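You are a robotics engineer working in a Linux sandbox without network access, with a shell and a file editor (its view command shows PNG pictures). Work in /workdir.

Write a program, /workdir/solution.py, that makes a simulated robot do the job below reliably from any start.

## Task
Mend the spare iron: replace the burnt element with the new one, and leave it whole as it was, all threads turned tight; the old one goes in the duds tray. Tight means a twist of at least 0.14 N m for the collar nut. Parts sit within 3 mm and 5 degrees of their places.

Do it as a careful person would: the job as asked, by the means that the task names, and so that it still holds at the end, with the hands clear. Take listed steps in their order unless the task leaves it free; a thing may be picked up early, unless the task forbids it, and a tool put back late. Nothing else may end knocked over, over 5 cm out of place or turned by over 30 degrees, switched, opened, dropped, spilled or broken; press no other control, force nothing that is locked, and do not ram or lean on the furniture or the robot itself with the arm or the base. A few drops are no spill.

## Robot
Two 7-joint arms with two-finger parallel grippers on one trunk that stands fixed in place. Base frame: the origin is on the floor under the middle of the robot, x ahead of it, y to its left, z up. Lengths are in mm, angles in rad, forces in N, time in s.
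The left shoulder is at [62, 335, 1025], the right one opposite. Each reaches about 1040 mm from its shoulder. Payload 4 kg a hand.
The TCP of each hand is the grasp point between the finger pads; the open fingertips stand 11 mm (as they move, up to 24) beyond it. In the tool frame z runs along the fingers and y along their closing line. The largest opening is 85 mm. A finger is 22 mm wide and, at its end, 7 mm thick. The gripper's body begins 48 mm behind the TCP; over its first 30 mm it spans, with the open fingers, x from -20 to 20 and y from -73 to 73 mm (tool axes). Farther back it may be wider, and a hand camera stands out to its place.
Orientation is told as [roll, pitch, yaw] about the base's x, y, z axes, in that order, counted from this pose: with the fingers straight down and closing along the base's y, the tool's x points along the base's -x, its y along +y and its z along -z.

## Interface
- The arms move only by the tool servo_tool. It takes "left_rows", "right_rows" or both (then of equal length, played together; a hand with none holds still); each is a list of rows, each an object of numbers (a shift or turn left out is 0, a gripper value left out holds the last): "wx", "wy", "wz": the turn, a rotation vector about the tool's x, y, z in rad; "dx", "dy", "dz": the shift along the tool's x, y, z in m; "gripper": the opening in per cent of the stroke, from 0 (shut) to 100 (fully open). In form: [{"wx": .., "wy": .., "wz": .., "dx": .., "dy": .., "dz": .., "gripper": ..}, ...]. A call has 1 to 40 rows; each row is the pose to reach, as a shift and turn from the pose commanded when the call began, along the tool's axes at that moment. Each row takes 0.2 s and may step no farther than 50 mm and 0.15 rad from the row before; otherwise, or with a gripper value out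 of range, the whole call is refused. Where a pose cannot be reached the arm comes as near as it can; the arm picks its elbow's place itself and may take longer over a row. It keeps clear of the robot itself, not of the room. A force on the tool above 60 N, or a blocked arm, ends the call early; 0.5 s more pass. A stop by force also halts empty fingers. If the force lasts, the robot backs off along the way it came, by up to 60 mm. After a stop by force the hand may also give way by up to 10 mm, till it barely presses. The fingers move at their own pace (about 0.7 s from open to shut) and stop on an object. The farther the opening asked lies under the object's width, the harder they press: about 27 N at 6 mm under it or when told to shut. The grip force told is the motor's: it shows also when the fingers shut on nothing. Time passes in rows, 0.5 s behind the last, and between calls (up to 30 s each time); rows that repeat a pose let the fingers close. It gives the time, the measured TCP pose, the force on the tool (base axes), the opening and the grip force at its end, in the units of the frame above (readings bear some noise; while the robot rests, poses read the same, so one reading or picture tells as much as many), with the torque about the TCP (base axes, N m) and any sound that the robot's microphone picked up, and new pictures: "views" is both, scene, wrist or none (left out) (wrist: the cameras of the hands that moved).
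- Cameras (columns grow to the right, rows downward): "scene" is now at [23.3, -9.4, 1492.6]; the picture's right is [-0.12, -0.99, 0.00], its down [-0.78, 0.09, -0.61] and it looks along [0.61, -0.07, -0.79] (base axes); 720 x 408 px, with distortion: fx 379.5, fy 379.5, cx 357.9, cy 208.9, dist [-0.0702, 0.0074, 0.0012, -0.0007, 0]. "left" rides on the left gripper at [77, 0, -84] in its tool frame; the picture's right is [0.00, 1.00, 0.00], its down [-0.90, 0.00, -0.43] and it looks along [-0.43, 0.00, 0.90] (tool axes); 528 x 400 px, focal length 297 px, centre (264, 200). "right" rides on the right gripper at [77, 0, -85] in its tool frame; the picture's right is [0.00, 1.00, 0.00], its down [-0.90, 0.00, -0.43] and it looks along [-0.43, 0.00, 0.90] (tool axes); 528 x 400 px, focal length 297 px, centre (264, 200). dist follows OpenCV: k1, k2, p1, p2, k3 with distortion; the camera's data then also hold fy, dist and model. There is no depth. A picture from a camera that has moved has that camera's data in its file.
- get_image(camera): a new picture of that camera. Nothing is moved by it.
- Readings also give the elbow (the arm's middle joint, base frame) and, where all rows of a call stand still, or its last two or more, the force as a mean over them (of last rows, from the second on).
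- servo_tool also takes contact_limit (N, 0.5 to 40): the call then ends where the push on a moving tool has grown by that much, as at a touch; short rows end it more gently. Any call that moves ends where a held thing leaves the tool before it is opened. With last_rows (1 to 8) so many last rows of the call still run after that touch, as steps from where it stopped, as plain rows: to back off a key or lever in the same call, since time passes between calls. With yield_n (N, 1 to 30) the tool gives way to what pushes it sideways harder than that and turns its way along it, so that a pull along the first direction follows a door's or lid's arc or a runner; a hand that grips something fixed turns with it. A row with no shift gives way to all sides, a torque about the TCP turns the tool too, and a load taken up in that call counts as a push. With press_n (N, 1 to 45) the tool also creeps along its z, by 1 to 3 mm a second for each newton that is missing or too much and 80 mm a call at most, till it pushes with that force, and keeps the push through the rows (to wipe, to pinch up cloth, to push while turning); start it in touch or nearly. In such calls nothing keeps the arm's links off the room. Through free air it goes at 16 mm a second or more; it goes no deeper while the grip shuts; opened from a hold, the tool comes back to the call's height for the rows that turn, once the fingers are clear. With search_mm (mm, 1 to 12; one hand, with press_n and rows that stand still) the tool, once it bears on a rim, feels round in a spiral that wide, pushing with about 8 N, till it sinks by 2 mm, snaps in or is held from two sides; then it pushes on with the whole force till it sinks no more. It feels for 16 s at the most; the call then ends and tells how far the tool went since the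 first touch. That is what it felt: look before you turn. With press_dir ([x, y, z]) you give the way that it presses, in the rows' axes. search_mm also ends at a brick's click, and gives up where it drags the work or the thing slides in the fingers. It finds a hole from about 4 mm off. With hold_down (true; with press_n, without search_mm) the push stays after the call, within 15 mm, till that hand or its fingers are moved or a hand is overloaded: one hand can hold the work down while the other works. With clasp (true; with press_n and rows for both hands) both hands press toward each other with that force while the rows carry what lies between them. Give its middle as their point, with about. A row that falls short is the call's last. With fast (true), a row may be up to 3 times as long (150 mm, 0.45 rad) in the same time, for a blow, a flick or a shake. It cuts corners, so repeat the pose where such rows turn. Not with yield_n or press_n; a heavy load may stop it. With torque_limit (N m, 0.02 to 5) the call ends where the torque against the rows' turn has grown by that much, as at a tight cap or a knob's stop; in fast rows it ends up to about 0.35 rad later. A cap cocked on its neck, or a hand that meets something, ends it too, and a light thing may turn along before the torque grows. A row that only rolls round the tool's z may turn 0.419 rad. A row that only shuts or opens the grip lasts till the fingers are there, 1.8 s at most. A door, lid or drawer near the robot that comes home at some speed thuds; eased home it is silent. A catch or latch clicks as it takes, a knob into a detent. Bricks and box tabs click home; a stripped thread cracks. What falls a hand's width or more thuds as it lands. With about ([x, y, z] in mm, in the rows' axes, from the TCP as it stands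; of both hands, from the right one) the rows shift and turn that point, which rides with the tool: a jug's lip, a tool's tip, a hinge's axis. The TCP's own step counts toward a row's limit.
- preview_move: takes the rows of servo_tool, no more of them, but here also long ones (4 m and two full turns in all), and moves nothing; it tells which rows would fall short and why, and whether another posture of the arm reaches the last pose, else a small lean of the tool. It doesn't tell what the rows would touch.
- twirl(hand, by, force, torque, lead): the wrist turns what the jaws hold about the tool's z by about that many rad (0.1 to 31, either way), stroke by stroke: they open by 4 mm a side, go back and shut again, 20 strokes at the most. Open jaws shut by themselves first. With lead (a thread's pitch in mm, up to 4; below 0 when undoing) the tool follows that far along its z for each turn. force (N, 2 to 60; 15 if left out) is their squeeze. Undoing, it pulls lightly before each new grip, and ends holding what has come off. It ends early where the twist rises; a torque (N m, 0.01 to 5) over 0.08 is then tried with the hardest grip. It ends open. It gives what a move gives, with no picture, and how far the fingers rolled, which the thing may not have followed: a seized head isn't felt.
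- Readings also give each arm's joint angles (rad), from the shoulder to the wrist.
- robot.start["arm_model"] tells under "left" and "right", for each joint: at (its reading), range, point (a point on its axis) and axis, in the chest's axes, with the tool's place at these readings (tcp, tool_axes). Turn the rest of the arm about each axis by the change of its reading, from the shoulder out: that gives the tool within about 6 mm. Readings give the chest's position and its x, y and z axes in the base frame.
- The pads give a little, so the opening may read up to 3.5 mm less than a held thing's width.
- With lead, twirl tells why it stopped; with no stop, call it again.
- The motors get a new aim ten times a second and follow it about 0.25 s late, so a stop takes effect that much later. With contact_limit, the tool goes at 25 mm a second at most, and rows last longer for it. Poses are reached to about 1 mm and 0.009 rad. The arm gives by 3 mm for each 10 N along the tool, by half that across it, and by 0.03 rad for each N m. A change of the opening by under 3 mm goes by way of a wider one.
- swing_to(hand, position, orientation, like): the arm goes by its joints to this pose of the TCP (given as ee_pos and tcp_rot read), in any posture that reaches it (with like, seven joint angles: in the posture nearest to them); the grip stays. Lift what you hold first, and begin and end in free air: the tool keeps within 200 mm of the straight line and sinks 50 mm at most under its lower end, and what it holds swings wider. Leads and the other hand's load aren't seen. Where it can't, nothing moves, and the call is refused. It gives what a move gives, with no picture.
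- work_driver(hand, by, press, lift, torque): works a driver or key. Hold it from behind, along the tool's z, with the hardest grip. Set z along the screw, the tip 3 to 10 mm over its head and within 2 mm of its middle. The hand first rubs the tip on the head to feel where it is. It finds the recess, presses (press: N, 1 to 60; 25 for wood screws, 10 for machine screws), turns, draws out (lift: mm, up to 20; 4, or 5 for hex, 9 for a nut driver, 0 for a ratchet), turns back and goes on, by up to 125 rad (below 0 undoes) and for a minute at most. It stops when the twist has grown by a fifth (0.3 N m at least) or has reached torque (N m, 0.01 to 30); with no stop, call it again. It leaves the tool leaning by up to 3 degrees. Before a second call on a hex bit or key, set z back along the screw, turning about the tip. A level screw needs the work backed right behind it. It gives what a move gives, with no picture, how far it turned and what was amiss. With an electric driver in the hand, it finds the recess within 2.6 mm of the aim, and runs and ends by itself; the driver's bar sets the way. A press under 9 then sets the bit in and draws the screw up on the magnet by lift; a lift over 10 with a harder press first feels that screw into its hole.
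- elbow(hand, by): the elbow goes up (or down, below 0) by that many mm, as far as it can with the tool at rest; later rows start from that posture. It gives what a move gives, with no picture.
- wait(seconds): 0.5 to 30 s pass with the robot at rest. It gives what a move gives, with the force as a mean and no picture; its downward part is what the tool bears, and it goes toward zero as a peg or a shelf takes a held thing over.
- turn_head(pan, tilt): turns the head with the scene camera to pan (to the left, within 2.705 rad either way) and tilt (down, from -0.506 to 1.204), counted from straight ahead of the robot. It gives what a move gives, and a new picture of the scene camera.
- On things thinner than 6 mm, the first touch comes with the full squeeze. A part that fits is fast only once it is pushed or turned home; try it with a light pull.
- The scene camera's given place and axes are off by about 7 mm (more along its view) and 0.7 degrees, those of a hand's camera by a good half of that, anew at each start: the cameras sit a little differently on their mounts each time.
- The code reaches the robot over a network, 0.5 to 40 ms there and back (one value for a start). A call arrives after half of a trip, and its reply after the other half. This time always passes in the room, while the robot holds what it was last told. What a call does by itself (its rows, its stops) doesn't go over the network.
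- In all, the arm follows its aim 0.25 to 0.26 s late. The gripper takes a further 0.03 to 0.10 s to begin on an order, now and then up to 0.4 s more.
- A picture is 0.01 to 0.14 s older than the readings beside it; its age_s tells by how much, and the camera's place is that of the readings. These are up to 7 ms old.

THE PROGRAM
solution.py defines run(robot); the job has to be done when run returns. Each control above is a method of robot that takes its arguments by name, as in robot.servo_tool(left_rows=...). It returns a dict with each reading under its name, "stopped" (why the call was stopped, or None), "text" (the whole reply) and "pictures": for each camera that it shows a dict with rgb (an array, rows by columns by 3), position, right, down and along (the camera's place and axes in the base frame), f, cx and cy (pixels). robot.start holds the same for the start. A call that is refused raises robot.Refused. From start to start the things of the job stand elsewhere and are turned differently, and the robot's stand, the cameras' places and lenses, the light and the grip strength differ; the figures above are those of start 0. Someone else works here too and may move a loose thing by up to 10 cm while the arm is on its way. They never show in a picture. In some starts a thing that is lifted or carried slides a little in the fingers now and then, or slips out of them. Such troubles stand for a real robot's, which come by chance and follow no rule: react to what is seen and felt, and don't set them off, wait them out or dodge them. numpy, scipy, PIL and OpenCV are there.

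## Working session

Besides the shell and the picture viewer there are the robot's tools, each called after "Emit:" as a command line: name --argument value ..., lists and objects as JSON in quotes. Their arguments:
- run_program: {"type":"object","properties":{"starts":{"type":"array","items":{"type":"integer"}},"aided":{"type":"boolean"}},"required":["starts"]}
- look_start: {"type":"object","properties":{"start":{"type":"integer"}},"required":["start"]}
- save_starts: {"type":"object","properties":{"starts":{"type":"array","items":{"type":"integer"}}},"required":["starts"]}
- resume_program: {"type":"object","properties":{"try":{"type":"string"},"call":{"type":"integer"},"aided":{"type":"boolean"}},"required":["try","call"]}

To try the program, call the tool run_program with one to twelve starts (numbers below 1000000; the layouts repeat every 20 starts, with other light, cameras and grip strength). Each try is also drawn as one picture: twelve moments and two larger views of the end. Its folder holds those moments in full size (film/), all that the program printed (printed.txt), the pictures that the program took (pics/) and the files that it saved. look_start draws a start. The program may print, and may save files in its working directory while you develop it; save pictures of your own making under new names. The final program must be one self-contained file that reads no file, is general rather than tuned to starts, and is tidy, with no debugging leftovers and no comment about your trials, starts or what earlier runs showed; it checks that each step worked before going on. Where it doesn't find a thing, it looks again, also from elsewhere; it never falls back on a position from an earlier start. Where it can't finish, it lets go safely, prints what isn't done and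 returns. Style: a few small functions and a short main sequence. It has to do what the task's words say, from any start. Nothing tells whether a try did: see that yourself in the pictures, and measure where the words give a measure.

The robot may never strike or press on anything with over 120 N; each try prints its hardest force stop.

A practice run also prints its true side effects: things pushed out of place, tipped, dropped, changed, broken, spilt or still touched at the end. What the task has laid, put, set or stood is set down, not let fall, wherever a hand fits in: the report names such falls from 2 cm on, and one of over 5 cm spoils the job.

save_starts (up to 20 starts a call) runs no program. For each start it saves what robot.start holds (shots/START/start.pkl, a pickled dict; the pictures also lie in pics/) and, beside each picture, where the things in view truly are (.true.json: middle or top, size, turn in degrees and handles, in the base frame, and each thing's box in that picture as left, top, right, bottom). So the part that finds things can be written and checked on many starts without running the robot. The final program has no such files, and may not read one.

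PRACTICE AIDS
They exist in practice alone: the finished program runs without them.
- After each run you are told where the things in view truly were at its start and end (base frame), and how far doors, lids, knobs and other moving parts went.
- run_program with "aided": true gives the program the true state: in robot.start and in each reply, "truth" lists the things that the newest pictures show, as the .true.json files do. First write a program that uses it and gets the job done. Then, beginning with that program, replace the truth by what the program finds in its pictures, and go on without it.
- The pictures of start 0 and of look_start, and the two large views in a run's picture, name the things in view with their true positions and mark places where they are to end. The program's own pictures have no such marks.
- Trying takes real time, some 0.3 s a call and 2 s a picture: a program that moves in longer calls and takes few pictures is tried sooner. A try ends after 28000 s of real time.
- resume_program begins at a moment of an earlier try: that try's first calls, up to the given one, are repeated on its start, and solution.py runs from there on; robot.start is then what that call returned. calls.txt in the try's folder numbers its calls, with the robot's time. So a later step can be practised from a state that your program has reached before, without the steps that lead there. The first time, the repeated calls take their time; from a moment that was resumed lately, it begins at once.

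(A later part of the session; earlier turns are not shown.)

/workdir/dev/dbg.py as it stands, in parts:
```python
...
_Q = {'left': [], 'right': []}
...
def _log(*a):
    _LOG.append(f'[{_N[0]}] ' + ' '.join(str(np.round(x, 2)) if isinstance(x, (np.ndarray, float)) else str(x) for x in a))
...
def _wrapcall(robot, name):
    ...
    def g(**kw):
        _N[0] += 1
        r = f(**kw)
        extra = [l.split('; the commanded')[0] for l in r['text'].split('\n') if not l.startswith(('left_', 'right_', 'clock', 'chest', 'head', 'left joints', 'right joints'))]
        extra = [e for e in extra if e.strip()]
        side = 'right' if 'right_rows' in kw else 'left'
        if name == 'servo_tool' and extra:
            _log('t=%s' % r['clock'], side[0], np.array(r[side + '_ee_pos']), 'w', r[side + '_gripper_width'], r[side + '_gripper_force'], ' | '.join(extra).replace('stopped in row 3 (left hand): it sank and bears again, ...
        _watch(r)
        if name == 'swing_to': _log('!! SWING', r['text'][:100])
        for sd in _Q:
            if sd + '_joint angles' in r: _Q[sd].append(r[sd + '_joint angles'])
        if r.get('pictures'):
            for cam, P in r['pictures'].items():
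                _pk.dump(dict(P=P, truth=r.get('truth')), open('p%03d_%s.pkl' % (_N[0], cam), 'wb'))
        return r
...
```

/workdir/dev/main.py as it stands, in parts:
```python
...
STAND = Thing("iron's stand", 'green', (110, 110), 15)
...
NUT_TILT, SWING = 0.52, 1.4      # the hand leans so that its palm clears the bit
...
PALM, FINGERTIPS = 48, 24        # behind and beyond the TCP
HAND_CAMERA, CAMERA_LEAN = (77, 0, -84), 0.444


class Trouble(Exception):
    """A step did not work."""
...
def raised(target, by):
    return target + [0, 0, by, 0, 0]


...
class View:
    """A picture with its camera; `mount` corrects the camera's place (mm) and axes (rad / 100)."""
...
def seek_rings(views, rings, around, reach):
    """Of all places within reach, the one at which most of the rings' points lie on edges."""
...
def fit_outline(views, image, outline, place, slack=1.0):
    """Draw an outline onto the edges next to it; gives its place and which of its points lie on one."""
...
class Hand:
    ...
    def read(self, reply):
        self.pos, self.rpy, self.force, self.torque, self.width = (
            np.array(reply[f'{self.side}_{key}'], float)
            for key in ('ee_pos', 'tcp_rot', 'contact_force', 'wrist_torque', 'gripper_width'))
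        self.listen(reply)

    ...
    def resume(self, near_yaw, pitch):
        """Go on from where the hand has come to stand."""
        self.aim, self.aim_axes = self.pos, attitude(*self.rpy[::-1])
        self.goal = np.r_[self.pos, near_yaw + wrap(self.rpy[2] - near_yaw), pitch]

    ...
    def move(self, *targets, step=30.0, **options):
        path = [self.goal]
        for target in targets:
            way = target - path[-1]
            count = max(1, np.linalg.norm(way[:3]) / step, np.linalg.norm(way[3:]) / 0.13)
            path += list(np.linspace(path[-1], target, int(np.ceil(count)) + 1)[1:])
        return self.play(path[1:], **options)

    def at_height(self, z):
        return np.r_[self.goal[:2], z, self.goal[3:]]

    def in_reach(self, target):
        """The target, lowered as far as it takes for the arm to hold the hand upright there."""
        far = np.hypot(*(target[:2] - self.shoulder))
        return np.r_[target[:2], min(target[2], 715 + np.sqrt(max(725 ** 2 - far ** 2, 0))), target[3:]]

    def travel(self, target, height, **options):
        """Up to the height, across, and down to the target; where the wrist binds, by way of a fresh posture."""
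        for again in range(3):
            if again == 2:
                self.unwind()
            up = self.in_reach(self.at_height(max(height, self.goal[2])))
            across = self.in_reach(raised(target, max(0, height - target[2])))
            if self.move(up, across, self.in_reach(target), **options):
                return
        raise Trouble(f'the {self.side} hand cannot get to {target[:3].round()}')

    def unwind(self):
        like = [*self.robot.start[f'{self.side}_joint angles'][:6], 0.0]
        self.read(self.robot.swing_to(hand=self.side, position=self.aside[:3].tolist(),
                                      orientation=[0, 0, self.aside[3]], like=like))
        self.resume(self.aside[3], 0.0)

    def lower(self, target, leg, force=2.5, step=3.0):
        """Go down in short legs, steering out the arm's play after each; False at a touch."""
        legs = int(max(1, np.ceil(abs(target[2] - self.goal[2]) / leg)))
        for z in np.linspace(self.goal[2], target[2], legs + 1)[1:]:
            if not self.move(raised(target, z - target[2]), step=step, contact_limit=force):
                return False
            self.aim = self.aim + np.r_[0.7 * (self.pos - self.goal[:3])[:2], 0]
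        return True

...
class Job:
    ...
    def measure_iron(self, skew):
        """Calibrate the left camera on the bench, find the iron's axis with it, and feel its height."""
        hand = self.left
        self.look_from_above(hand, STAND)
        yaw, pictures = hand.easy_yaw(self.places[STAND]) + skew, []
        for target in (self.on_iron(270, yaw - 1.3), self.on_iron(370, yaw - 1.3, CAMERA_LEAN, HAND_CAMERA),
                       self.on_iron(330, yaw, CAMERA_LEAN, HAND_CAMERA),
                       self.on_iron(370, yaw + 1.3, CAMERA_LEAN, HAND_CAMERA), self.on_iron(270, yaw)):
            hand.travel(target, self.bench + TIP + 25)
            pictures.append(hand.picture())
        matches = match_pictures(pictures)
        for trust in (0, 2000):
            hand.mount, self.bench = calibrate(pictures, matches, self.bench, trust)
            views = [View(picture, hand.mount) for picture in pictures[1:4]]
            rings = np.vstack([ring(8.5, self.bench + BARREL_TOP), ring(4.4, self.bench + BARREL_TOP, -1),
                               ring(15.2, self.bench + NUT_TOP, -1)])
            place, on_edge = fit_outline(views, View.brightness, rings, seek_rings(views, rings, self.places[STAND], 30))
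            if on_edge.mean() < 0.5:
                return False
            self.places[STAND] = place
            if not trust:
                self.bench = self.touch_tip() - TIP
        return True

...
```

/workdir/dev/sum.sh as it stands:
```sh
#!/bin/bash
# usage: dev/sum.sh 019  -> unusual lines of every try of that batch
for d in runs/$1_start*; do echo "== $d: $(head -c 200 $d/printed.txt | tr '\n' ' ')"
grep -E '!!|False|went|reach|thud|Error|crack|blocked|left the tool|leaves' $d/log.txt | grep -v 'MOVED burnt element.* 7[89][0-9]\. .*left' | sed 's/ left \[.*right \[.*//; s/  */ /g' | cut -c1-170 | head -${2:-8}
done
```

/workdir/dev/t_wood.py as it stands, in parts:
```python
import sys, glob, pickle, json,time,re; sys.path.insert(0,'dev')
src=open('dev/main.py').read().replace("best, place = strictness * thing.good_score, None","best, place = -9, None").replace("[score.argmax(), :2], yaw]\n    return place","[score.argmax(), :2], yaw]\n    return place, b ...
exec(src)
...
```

View /workdir/runs/029_start77/film.png

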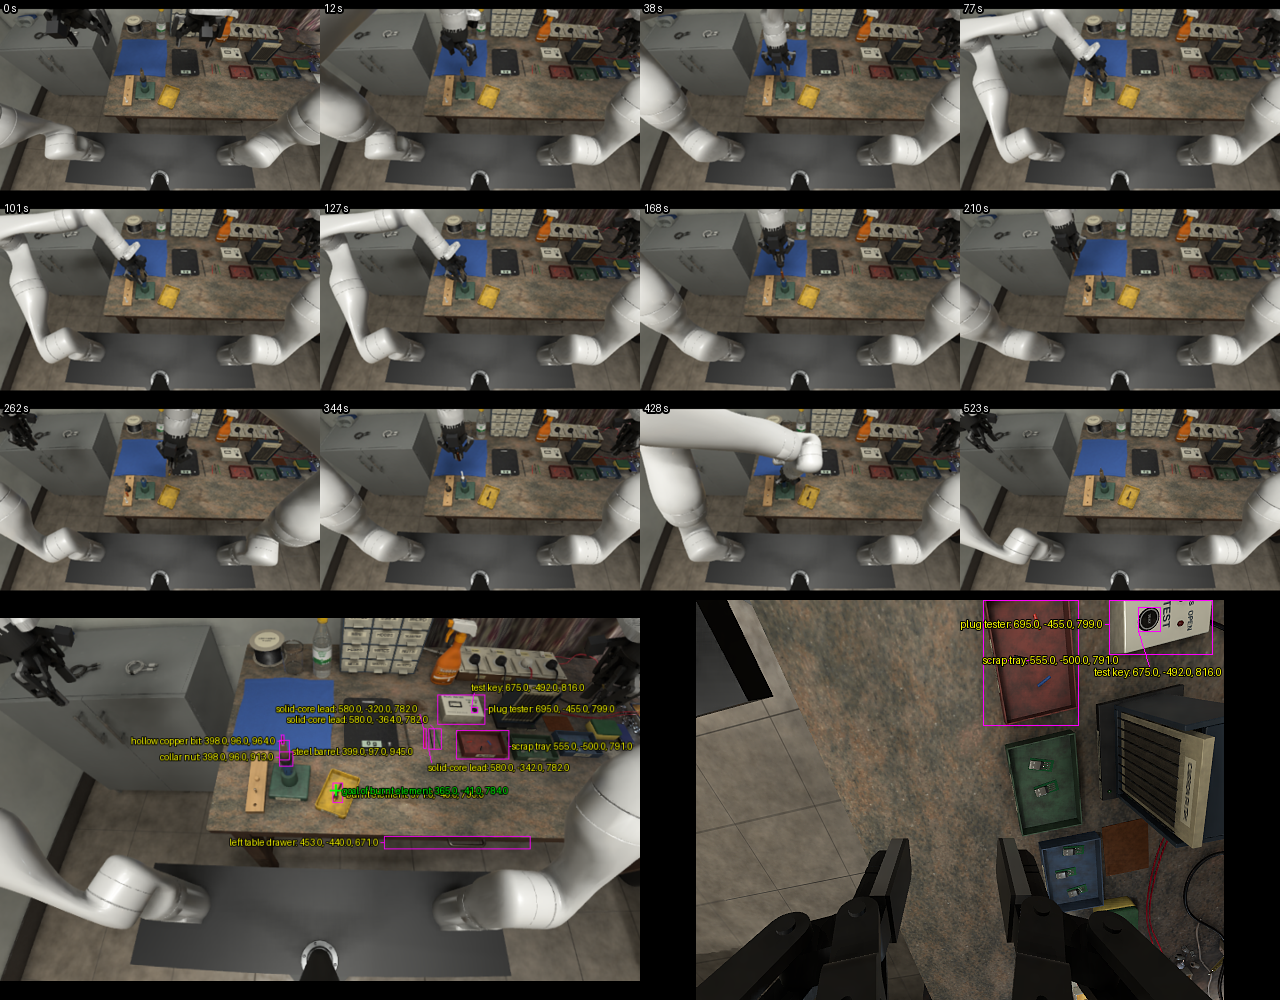

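```bash
cd /workdir && python - <<'E'
s=open('dev/main.py').read()
def rep(a,b):
    global s
    assert s.count(a)==1,(s.count(a),a)
    s=s.replace(a,b)
rep('''        self.pos, self.rpy, self.force, self.torque, self.width = (
            np.array(reply[f'{self.side}_{key}'], float)
            for key in ('ee_pos', 'tcp_rot', 'contact_force', 'wrist_torque', 'gripper_width'))
''','''        self.pos, self.rpy, self.force, self.torque, self.width, self.joints = (
            np.array(reply[f'{self.side}_{key}'], float)
            for key in ('ee_pos', 'tcp_rot', 'contact_force', 'wrist_torque', 'gripper_width', 'joint angles'))
''')
a=s.index("    def travel(self"); b=s.index("    def lower(self")
s=s[:a]+'''    def travel(self, target, height, **options):
        """Up to the height, across, and down to the target; where a joint binds, by way of a fresh posture."""
        for again in range(3):
            shoulder_turned_over = self.joints[1] < -0.25
            if again == 2 or shoulder_turned_over and not self.holding:
                self.unwind()
                height = max(height, self.aside[2])
            up = self.in_reach(self.at_height(max(height, self.goal[2])))
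            across = self.in_reach(raised(target, max(0, height - target[2])))
            if self.move(up, across, self.in_reach(target), **options):
                return
        raise Trouble(f'the {self.side} hand cannot get to {target[:3].round()}')

    def unwind(self):
        """Go aside, and there take up a posture that leaves every joint room to turn."""
        self.move(self.in_reach(self.at_height(self.aside[2])), self.aside)
        with suppress(self.robot.Refused):
            self.read(self.robot.swing_to(hand=self.side, position=self.aside[:3].tolist(),
                                          orientation=[0, 0, self.aside[3]], like=EASY_POSTURE))
            self.resume(self.aside[3], 0.0)

'''+s[b:]
rep('''HAND_CAMERA, CAMERA_LEAN = (77, 0, -84), 0.444
''','''HAND_CAMERA, CAMERA_LEAN = (77, 0, -84), 0.444
EASY_POSTURE = [-0.5, 0.4, 0.0, 1.3, 0.0, 1.5, 1.9]
''')
rep('''            place, on_edge = fit_outline(views, View.brightness, rings, seek_rings(views, rings, self.places[STAND], 30))
''','''            rough = seek_rings(views, rings, self.places[STAND], 30)
            place, on_edge = fit_outline(views, View.brightness, rings, rough)
''')
open('dev/main.py','w').write(s)
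d=open('dev/dbg.py').read()
d=d.replace("if name == 'swing_to': _log('!! SWING', r['text'][:100])","if name == 'swing_to': _log('!! SWING', kw['hand'], np.array(_Q[kw['hand']][-1:]), '->', np.array(r[kw['hand'] + '_joint angles']), r['stopped'])")
d=d.replace("        r = f(**kw)\n","        try: r = f(**kw)\n        except robot.Refused as e: _log('!! REFUSED', name, str(e)[:200]); raise\n")
open('dev/dbg.py','w').write(d)
E
cat dev/main.py dev/dbg.py > solution.py
```

```text
(no output)
```

Emit:
run_program --starts '[71,72,78]' --aided true

```text
start 71: the program ran to its end; ended at 509 s after 293 calls; force stops 0; side effects: none; picture: runs/031_start71/film.png
truly, at the start (base frame, mm): hollow copper bit middle [550.0, 95.0, 964.0], turned -90.0 degrees; steel barrel middle [550.0, 95.0, 945.0], turned -90.0 degrees; new element middle [446.0, 263.0, 819.0], turned -97.0 degrees; collar nut middle [550.0, 95.0, 913.0], turned -90.0 degrees; duds top [499.0, -52.0, 784.0], turned -84.0 degrees; iron parts block middle [526.0, 253.0, 797.0], turned -97.0 degrees; duds tray middle [499.0, -52.0, 792.0], turned -84.0 degrees; spare iron stand middle [550.0, 95.0, 847.0], turned -90.0 degrees
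truly, at the end (base frame, mm): hollow copper bit middle [550.0, 95.0, 964.0], turned -89.0 degrees; steel barrel middle [550.0, 94.0, 945.0], turned -85.0 degrees; collar nut middle [550.0, 95.0, 913.0], turned -49.0 degrees; burnt element middle [513.0, -51.0, 790.0], turned 73.0 degrees; duds top [499.0, -52.0, 784.0], turned -84.0 degrees; scrap tray middle [705.0, -500.0, 791.0], turned -90.0 degrees; iron parts block middle [526.0, 252.0, 797.0], turned -97.0 degrees
truly, parts that move: parts scale tare button slides from 0 (shut) to 2 (open) mm: -0 at the start, -0 to -0 on the way, -0 at the end
The iron is mended.

start 72: the program ran to its end; ended at 514 s after 288 calls; force stops 0; side effects: none; picture: runs/031_start72/film.png
truly, at the start (base frame, mm): hollow copper bit middle [450.0, 95.0, 964.0], turned -90.0 degrees; steel barrel middle [450.0, 95.0, 945.0], turned -90.0 degrees; new element middle [359.0, 239.0, 819.0], turned -86.0 degrees; collar nut middle [450.0, 95.0, 913.0], turned -90.0 degrees; duds top [422.0, -68.0, 784.0], turned -101.0 degrees; duds tray middle [422.0, -68.0, 792.0], turned -101.0 degrees; iron parts block middle [439.0, 245.0, 797.0], turned -86.0 degrees; spare iron stand middle [450.0, 95.0, 847.0], turned -90.0 degrees; parts scale tare button middle [586.0, -200.0, 799.0], slid to -0.0 (shut 0.0, open 2.0)
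truly, at the end (base frame, mm): hollow copper bit middle [450.0, 95.0, 964.0], turned -92.0 degrees; steel barrel middle [450.0, 95.0, 945.0], turned -90.0 degrees; collar nut middle [450.0, 95.0, 913.0], turned -53.0 degrees; burnt element middle [433.0, -61.0, 790.0], turned 69.0 degrees; duds top [422.0, -67.0, 784.0], turned -101.0 degrees; scrap tray middle [605.0, -500.0, 791.0], turned -90.0 degrees; test key middle [725.0, -492.0, 816.0], slid to -0.0 (shut 0.0, open 2.0); solid-core lead middle [630.0, -364.0, 782.0], turned 4.0 degrees; solid-core lead middle [630.0, -342.0, 782.0], turned -1.0 degrees; plug tester middle [745.0, -455.0, 799.0], turned -90.0 degrees; solid-core lead middle [630.0, -320.0, 782.0], turned -6.0 degrees; iron parts block middle [440.0, 249.0, 797.0], turned -87.0 degrees; left table drawer middle [503.0, -440.0, 671.0], slid to 0.0 (shut 0.0, open 320.0)
truly, parts that move: parts scale tare button slides from 0 (shut) to 2 (open) mm: -0 at the start, -0 to -0 on the way, -0 at the end; test key slides from 0 (shut) to 2 (open) mm: -0 at the start, -0 to -0 on the way, -0 at the end; left table drawer slides from 0 (shut) to 320 (open) mm: 0 at the start, 0 to 0 on the way, 0 at the end
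The iron is mended.

start 78: the program ran to its end; ended at 516 s after 289 calls; force stops 0; side effects: none; picture: runs/031_start78/film.png
truly, at the start (base frame, mm): hollow copper bit middle [350.0, -5.0, 964.0], turned -90.0 degrees; steel barrel middle [350.0, -5.0, 945.0], turned -90.0 degrees; new element middle [275.0, 99.0, 819.0], turned -78.0 degrees; collar nut middle [350.0, -5.0, 913.0], turned -90.0 degrees; duds top [321.0, -172.0, 784.0], turned -120.0 degrees; parts scale tare button middle [486.0, -300.0, 799.0], slid to -0.0 (shut 0.0, open 2.0); duds tray middle [321.0, -172.0, 792.0], turned -120.0 degrees; iron parts block middle [354.0, 116.0, 797.0], turned -78.0 degrees; parts scale middle [572.0, -245.0, 789.0], turned -90.0 degrees; spare iron stand middle [350.0, -5.0, 847.0], turned -90.0 degrees; flux brush middle [534.0, -364.0, 784.0], turned 3.0 degrees; solid-core lead middle [530.0, -420.0, 782.0], turned -6.0 degrees; solid-core lead middle [530.0, -442.0, 782.0], turned -1.0 degrees
truly, at the end (base frame, mm): hollow copper bit middle [350.0, -5.0, 964.0], turned -91.0 degrees; steel barrel middle [350.0, -5.0, 945.0], turned -91.0 degrees; collar nut middle [350.0, -5.0, 913.0], turned -45.0 degrees; burnt element middle [327.0, -173.0, 790.0], turned 47.0 degrees; duds top [321.0, -172.0, 784.0], turned -120.0 degrees; scrap tray middle [505.0, -600.0, 791.0], turned -90.0 degrees; test key middle [625.0, -592.0, 816.0], slid to -0.0 (shut 0.0, open 2.0); solid-core lead middle [530.0, -464.0, 782.0], turned 4.0 degrees; solid-core lead middle [530.0, -442.0, 782.0], turned -1.0 degrees; solid-core lead middle [530.0, -420.0, 782.0], turned -6.0 degrees; plug tester middle [645.0, -555.0, 799.0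], turned -90.0 degrees; flux brush middle [534.0, -364.0, 784.0], turned 3.0 degrees; parts scale tare button middle [486.0, -300.0, 799.0], slid to -0.0 (shut 0.0, open 2.0); left table drawer middle [403.0, -540.0, 671.0], slid to 0.0 (shut 0.0, open 320.0)
truly, parts that move: parts scale tare button slides from 0 (shut) to 2 (open) mm: -0 at the start, -0 to -0 on the way, -0 at the end; test key slides from 0 (shut) to 2 (open) mm: -0 at the start, -0 to -0 on the way, -0 at the end; left table drawer slides from 0 (shut) to 320 (open) mm: 0 at the start, 0 to 0 on the way, 0 at the end
The iron is mended.
```

```bash
cd /workdir && cp dev/main.py dev/main_v5.py; dev/sum.sh 031 10; grep -h JOINTS runs/031*/log.txt | cut -d' ' -f3- | cut -c1-120; grep -hE 'twist|torque grew' runs/031_start71/log.txt runs/029_start7[3-6]/log.txt | cut -c1-110
```

```text
== runs/031_start71: The iron is mended. 
[6] !! SWING left [[ 1.88 -0.55 1.91 1.3 0.52 1.64 1.46]] -> [-0.52 0.33 0.03 1.28 -0.01 1.53 1.89] None
== runs/031_start72: The iron is mended. 
[6] !! SWING left [[ 1.96 -0.47 2.14 1.29 0.39 1.59 1.58]] -> [-0.52 0.33 0.01 1.28 -0. 1.52 1.88] None
[206] t=362.7 l [451.6 95.3 961.4] w 12.3 31.8 went: [2.2, -0.3, -43.9] | sank
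== runs/031_start78: The iron is mended. 
[152] !! SWING right [[-3.07 -0.55 -1.95 1.24 -0.51 1.68 2.35]] -> [-0.54 0.34 0. 1.28 -0.01 1.53 1.88] None
left [-0.76 -0.55 -0.81  0.95 -0.58  0.47 -1.47] [2.09 1.05 1.91 1.99 0.52 1.8  2.35]
right [-0.14  0.36  0.09  0.79 -0.92  1.21 -0.22] [ 1.01  1.1   0.75  1.31 -0.2   1.88  2.09]
left [-1.23 -0.47 -1.58  1.25 -0.58  0.33 -1.96] [2.2  1.07 2.14 2.24 0.79 1.81 2.51]
right [-0.14  0.35  0.05  1.27 -0.92  1.14 -0.67] [ 1.1   0.89  0.72  1.59 -0.2   1.62  2.1 ]
left [-1.24  0.05 -1.61  1.26 -0.47  0.42 -2.19] [1.45 1.17 0.52 2.24 0.78 1.8  2.74]
right [-3.07 -0.95 -1.95  1.24 -0.96  0.72 -1.06] [0.16 0.73 0.03 2.01 0.37 1.68 2.35]
[282] t=493.7 l [546.8 100.3 924.5] w 30.8 22.4 r17 the torque grew by the amount asked
[283]    twist [ 0.01 -0.01  0.12] [ 0.1  0.  -0.9]
[284]    twist [-0.04 -0.04  0.2 ] [-0.7 -0.2  0.3]
[285]    twist [-0.02 -0.09  0.51] [-0.9 -0.3  0.2]
[286]    twist [-0.04  0.05  0.54] [ 0.7 -0.9 -0.7]
[273] t=487.4 l [497.7   1.1 925.7] w 31.2 16.0 r17 the torque grew by the amount asked
[274]    twist [-0.03 -0.04  0.32] [-0.6 -1.4  1.7]
[275]    twist [-0.02 -0.04  0.26] [ 0.2 -1.6  2.8]
[276]    twist [-0.06 -0.03  0.22] [-1.7 -1.5  3.5]
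[277]    twist [-0.03 -0.04  0.26] [-0.8 -1.3  2.4]
[280] t=487.7 l [399.3 -47.4 924.5] w 30.8 30.7 r17 the torque grew by the amount asked
[281]    twist [ 0.   -0.02  0.16] [-1.8  3.3 -0.2]
[282]    twist [ 0.05 -0.04  0.21] [-1.4  2.9  0.1]
[283]    twist [ 0.02 -0.03  0.32] [-1.9  2.   1.4]
[284]    twist [-0.02 -0.03  0.33] [-0.8  0.1 -0.1]
[278] t=479.9 l [548.1  -0.1 924. ] w 32.1 27.0 r17 the torque grew by the amount asked
[279]    twist [ 0.03 -0.15  0.15] [ 2.6 -3.4 -0.4]
[280]    twist [-0.11 -0.2   0.22] [ 2.  -3.6  0.9]
[281]    twist [-0.01 -0.24  0.2 ] [ 2.6 -5.2 -0.5]
[282]    twist [-0.02 -0.12  0.37] [ 3.3 -4.7  1. ]
[273] t=479.0 l [399.  -47.7 925. ] w 30.7 32.7 r17 the torque grew by the amount asked
[274]    twist [-0.14  0.08  0.19] [-1.7  2.   2.3]
[275]    twist [-0.03 -0.05  0.19] [-0.8  2.2 -0.4]
[276]    twist [ 0.02 -0.07  0.32] [-2.5  1.  -0.1]
[277]    twist [-0.03  0.05  0.48] [-1.3 -1.2 -0.7]
```

```bash
cd /workdir && cat > dev/x5.py <<'E'

import random, time
random.seed(time.time())
_ap = Job.approach
def _a(s, hand, thing, hover, slack):
    a = random.uniform(0, 6.28); s.places[thing] = s.places[thing] + [100 * np.cos(a), 100 * np.sin(a), random.uniform(-.4, .4)]
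    _log('PERTURB', thing.name, s.places[thing])
    return _ap(s, hand, thing, hover, slack)
Job.approach = _a
_gr = Job.grasp
def _g(s, hand, part, target):
    d = random.choice([6, 10, 14]); _log('HIGH', part.name, d)
    return _gr(s, hand, part, raised(target, d))
Job.grasp = _g
E
cat dev/main.py dev/dbg.py dev/x5.py > solution.py
```

```text
(no output)
```

Emit:
run_program --starts '[81,82,84,97]' --aided true

```text
start 81: the program ran to its end; ended at 508 s after 297 calls; force stops 0; side effects: none; picture: runs/032_start81/film.png
truly, at the start (base frame, mm): hollow copper bit middle [450.0, -5.0, 964.0], turned -90.0 degrees; steel barrel middle [450.0, -5.0, 945.0], turned -90.0 degrees; new element middle [345.0, 93.0, 819.0], turned -85.0 degrees; collar nut middle [450.0, -5.0, 913.0], turned -90.0 degrees; duds top [456.0, -151.0, 784.0], turned -96.0 degrees; duds tray middle [456.0, -151.0, 792.0], turned -96.0 degrees; spare iron stand middle [450.0, -5.0, 847.0], turned -90.0 degrees; parts scale tare button middle [586.0, -300.0, 799.0], slid to -0.0 (shut 0.0, open 2.0); iron parts block middle [424.0, 101.0, 797.0], turned -85.0 degrees; parts scale middle [672.0, -245.0, 789.0], turned -90.0 degrees; flux brush middle [634.0, -364.0, 784.0], turned 3.0 degrees
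truly, at the end (base frame, mm): hollow copper bit middle [450.0, -5.0, 964.0], turned -90.0 degrees; steel barrel middle [450.0, -5.0, 945.0], turned -89.0 degrees; collar nut middle [450.0, -5.0, 913.0], turned -40.0 degrees; burnt element middle [456.0, -151.0, 790.0], turned 61.0 degrees; duds top [456.0, -151.0, 784.0], turned -96.0 degrees; scrap tray middle [605.0, -600.0, 791.0], turned -90.0 degrees; solid-core lead middle [630.0, -464.0, 782.0], turned 4.0 degrees; solid-core lead middle [630.0, -442.0, 782.0], turned -1.0 degrees; solid-core lead middle [630.0, -420.0, 782.0], turned -6.0 degrees; test key middle [725.0, -592.0, 816.0], slid to -0.0 (shut 0.0, open 2.0); flux brush middle [634.0, -364.0, 784.0], turned 3.0 degrees; parts scale tare button middle [586.0, -300.0, 799.0], slid to -0.0 (shut 0.0, open 2.0); plug tester middle [745.0, -555.0, 799.0], turned -90.0 degrees; left table drawer middle [503.0, -540.0, 671.0], slid to 0.0 (shut 0.0, open 320.0)
truly, parts that move: parts scale tare button slides from 0 (shut) to 2 (open) mm: -0 at the start, -0 to -0 on the way, -0 at the end; test key slides from 0 (shut) to 2 (open) mm: -0 at the start, -0 to -0 on the way, -0 at the end; left table drawer slides from 0 (shut) to 320 (open) mm: 0 at the start, 0 to 0 on the way, 0 at the end
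The iron is mended.

start 82: the program ran to its end; ended at 500 s after 294 calls; force stops 0; side effects: none; picture: runs/032_start82/film.png
truly, at the start (base frame, mm): hollow copper bit middle [500.0, -5.0, 964.0], turned -90.0 degrees; steel barrel middle [500.0, -5.0, 945.0], turned -90.0 degrees; new element middle [414.0, 156.0, 819.0], turned -94.0 degrees; collar nut middle [500.0, -5.0, 913.0], turned -90.0 degrees; duds top [493.0, -152.0, 784.0], turned -64.0 degrees; iron parts block middle [494.0, 150.0, 797.0], turned -94.0 degrees; spare iron stand middle [500.0, -5.0, 847.0], turned -90.0 degrees
truly, at the end (base frame, mm): hollow copper bit middle [500.0, -5.0, 964.0], turned -90.0 degrees; steel barrel middle [500.0, -5.0, 945.0], turned -89.0 degrees; collar nut middle [500.0, -5.0, 913.0], turned -49.0 degrees; burnt element middle [495.0, -156.0, 790.0], turned 80.0 degrees; duds top [493.0, -152.0, 784.0], turned -64.0 degrees; scrap tray middle [655.0, -600.0, 791.0], turned -90.0 degrees; solid-core lead middle [680.0, -464.0, 782.0], turned 4.0 degrees; solid-core lead middle [680.0, -442.0, 782.0], turned -1.0 degrees; solid-core lead middle [680.0, -420.0, 782.0], turned -6.0 degrees; test key middle [775.0, -592.0, 816.0], slid to -0.0 (shut 0.0, open 2.0); flux brush middle [684.0, -364.0, 784.0], turned 3.0 degrees; parts scale tare button middle [636.0, -300.0, 799.0], slid to -0.0 (shut 0.0, open 2.0); left table drawer middle [553.0, -540.0, 671.0], slid to 0.0 (shut 0.0, open 320.0)
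truly, parts that move: test key slides from 0 (shut) to 2 (open) mm: -0 at the start, -0 to -0 on the way, -0 at the end; parts scale tare button slides from 0 (shut) to 2 (open) mm: -0 at the start, -0 to -0 on the way, -0 at the end; left table drawer slides from 0 (shut) to 320 (open) mm: 0 at the start, 0 to 0 on the way, 0 at the end
The iron is mended.

start 84: the program ran to its end; ended at 510 s after 300 calls; force stops 0; side effects: none; picture: runs/032_start84/film.png
truly, at the start (base frame, mm): hollow copper bit middle [500.0, 45.0, 964.0], turned -90.0 degrees; steel barrel middle [500.0, 45.0, 945.0], turned -90.0 degrees; new element middle [419.0, 214.0, 819.0], turned -99.0 degrees; collar nut middle [500.0, 45.0, 913.0], turned -90.0 degrees; duds top [498.0, -129.0, 784.0], turned -123.0 degrees; duds tray middle [498.0, -129.0, 792.0], turned -123.0 degrees; spare iron stand middle [500.0, 45.0, 847.0], turned -90.0 degrees; parts scale tare button middle [636.0, -250.0, 799.0], slid to -0.0 (shut 0.0, open 2.0); iron parts block middle [498.0, 202.0, 797.0], turned -99.0 degrees; parts scale middle [722.0, -195.0, 789.0], turned -90.0 degrees; flux brush middle [684.0, -314.0, 784.0], turned 3.0 degrees
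truly, at the end (base frame, mm): steel barrel middle [500.0, 46.0, 945.0], turned -86.0 degrees; collar nut middle [500.0, 45.0, 913.0], turned -55.0 degrees; burnt element middle [501.0, -129.0, 790.0], turned 28.0 degrees; duds top [498.0, -129.0, 784.0], turned -123.0 degrees; scrap tray middle [655.0, -550.0, 791.0], turned -90.0 degrees; test key middle [775.0, -542.0, 816.0], slid to -0.0 (shut 0.0, open 2.0); left table drawer middle [553.0, -490.0, 671.0], slid to 0.0 (shut 0.0, open 320.0)
truly, parts that move: parts scale tare button slides from 0 (shut) to 2 (open) mm: -0 at the start, -0 to -0 on the way, -0 at the end; test key slides from 0 (shut) to 2 (open) mm: -0 at the start, -0 to -0 on the way, -0 at the end; left table drawer slides from 0 (shut) to 320 (open) mm: 0 at the start, 0 to 0 on the way, 0 at the end
The iron is mended.

start 97: the program ran to its end; ended at 521 s after 305 calls; force stops 0; side effects: none; picture: runs/032_start97/film.png
truly, at the start (base frame, mm): hollow copper bit middle [400.0, 95.0, 964.0], turned -90.0 degrees; steel barrel middle [400.0, 95.0, 945.0], turned -90.0 degrees; new element middle [325.0, 191.0, 819.0], turned -88.0 degrees; collar nut middle [400.0, 95.0, 913.0], turned -90.0 degrees; duds top [365.0, -41.0, 784.0], turned -111.0 degrees; parts scale tare button middle [536.0, -200.0, 799.0], slid to -0.0 (shut 0.0, open 2.0); duds tray middle [365.0, -41.0, 792.0], turned -111.0 degrees; parts scale middle [622.0, -145.0, 789.0], turned -90.0 degrees; spare iron stand middle [400.0, 95.0, 847.0], turned -90.0 degrees; flux brush middle [584.0, -264.0, 784.0], turned 3.0 degrees; solid-core lead middle [580.0, -320.0, 782.0], turned -6.0 degrees; solid-core lead middle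 [580.0, -342.0, 782.0], turned -1.0 degrees; solid-core lead middle [580.0, -364.0, 782.0], turned 4.0 degrees; iron parts block middle [405.0, 193.0, 797.0], turned -88.0 degrees
truly, at the end (base frame, mm): hollow copper bit middle [400.0, 95.0, 964.0], turned -91.0 degrees; steel barrel middle [400.0, 95.0, 945.0], turned -90.0 degrees; new element middle [400.0, 95.0, 937.0], turned -90.0 degrees; collar nut middle [400.0, 95.0, 913.0], turned -61.0 degrees; burnt element middle [361.0, -45.0, 790.0], turned 40.0 degrees; duds top [365.0, -41.0, 784.0], turned -111.0 degrees; scrap tray middle [555.0, -500.0, 791.0], turned -90.0 degrees; test key middle [675.0, -492.0, 816.0], slid to -0.0 (shut 0.0, open 2.0); solid-core lead middle [580.0, -364.0, 782.0], turned 4.0 degrees; plug tester middle [695.0, -455.0, 799.0], turned -90.0 degrees; solid-core lead middle [580.0, -342.0, 782.0], turned -1.0 degrees; solid-core lead middle [580.0, -320.0, 782.0], turned -6.0 degrees; left table drawer middle [453.0, -440.0, 671.0], slid to 0.0 (shut 0.0, open 320.0)
truly, parts that move: parts scale tare button slides from 0 (shut) to 2 (open) mm: -0 at the start, -0 to -0 on the way, -0 at the end; test key slides from 0 (shut) to 2 (open) mm: -0 at the start, -0 to -0 on the way, -0 at the end; left table drawer slides from 0 (shut) to 320 (open) mm: 0 at the start, 0 to 0 on the way, 0 at the end
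The iron is mended.
```

```bash
cd /workdir && cp dev/main.py solution.py; dev/sum.sh 032 8; awk 'length>120' solution.py; grep -nE 'open\(|truth|pickle|TODO' solution.py
```

```text
== runs/032_start81: The iron is mended. 
[211] t=352.0 l [449.2 -4.9 968.6] w 12.0 40.4 went: [-2.3, -1.0, -44.0] | sank
== runs/032_start82: The iron is mended. 
== runs/032_start84: The iron is mended. 
== runs/032_start97: The iron is mended. 
```

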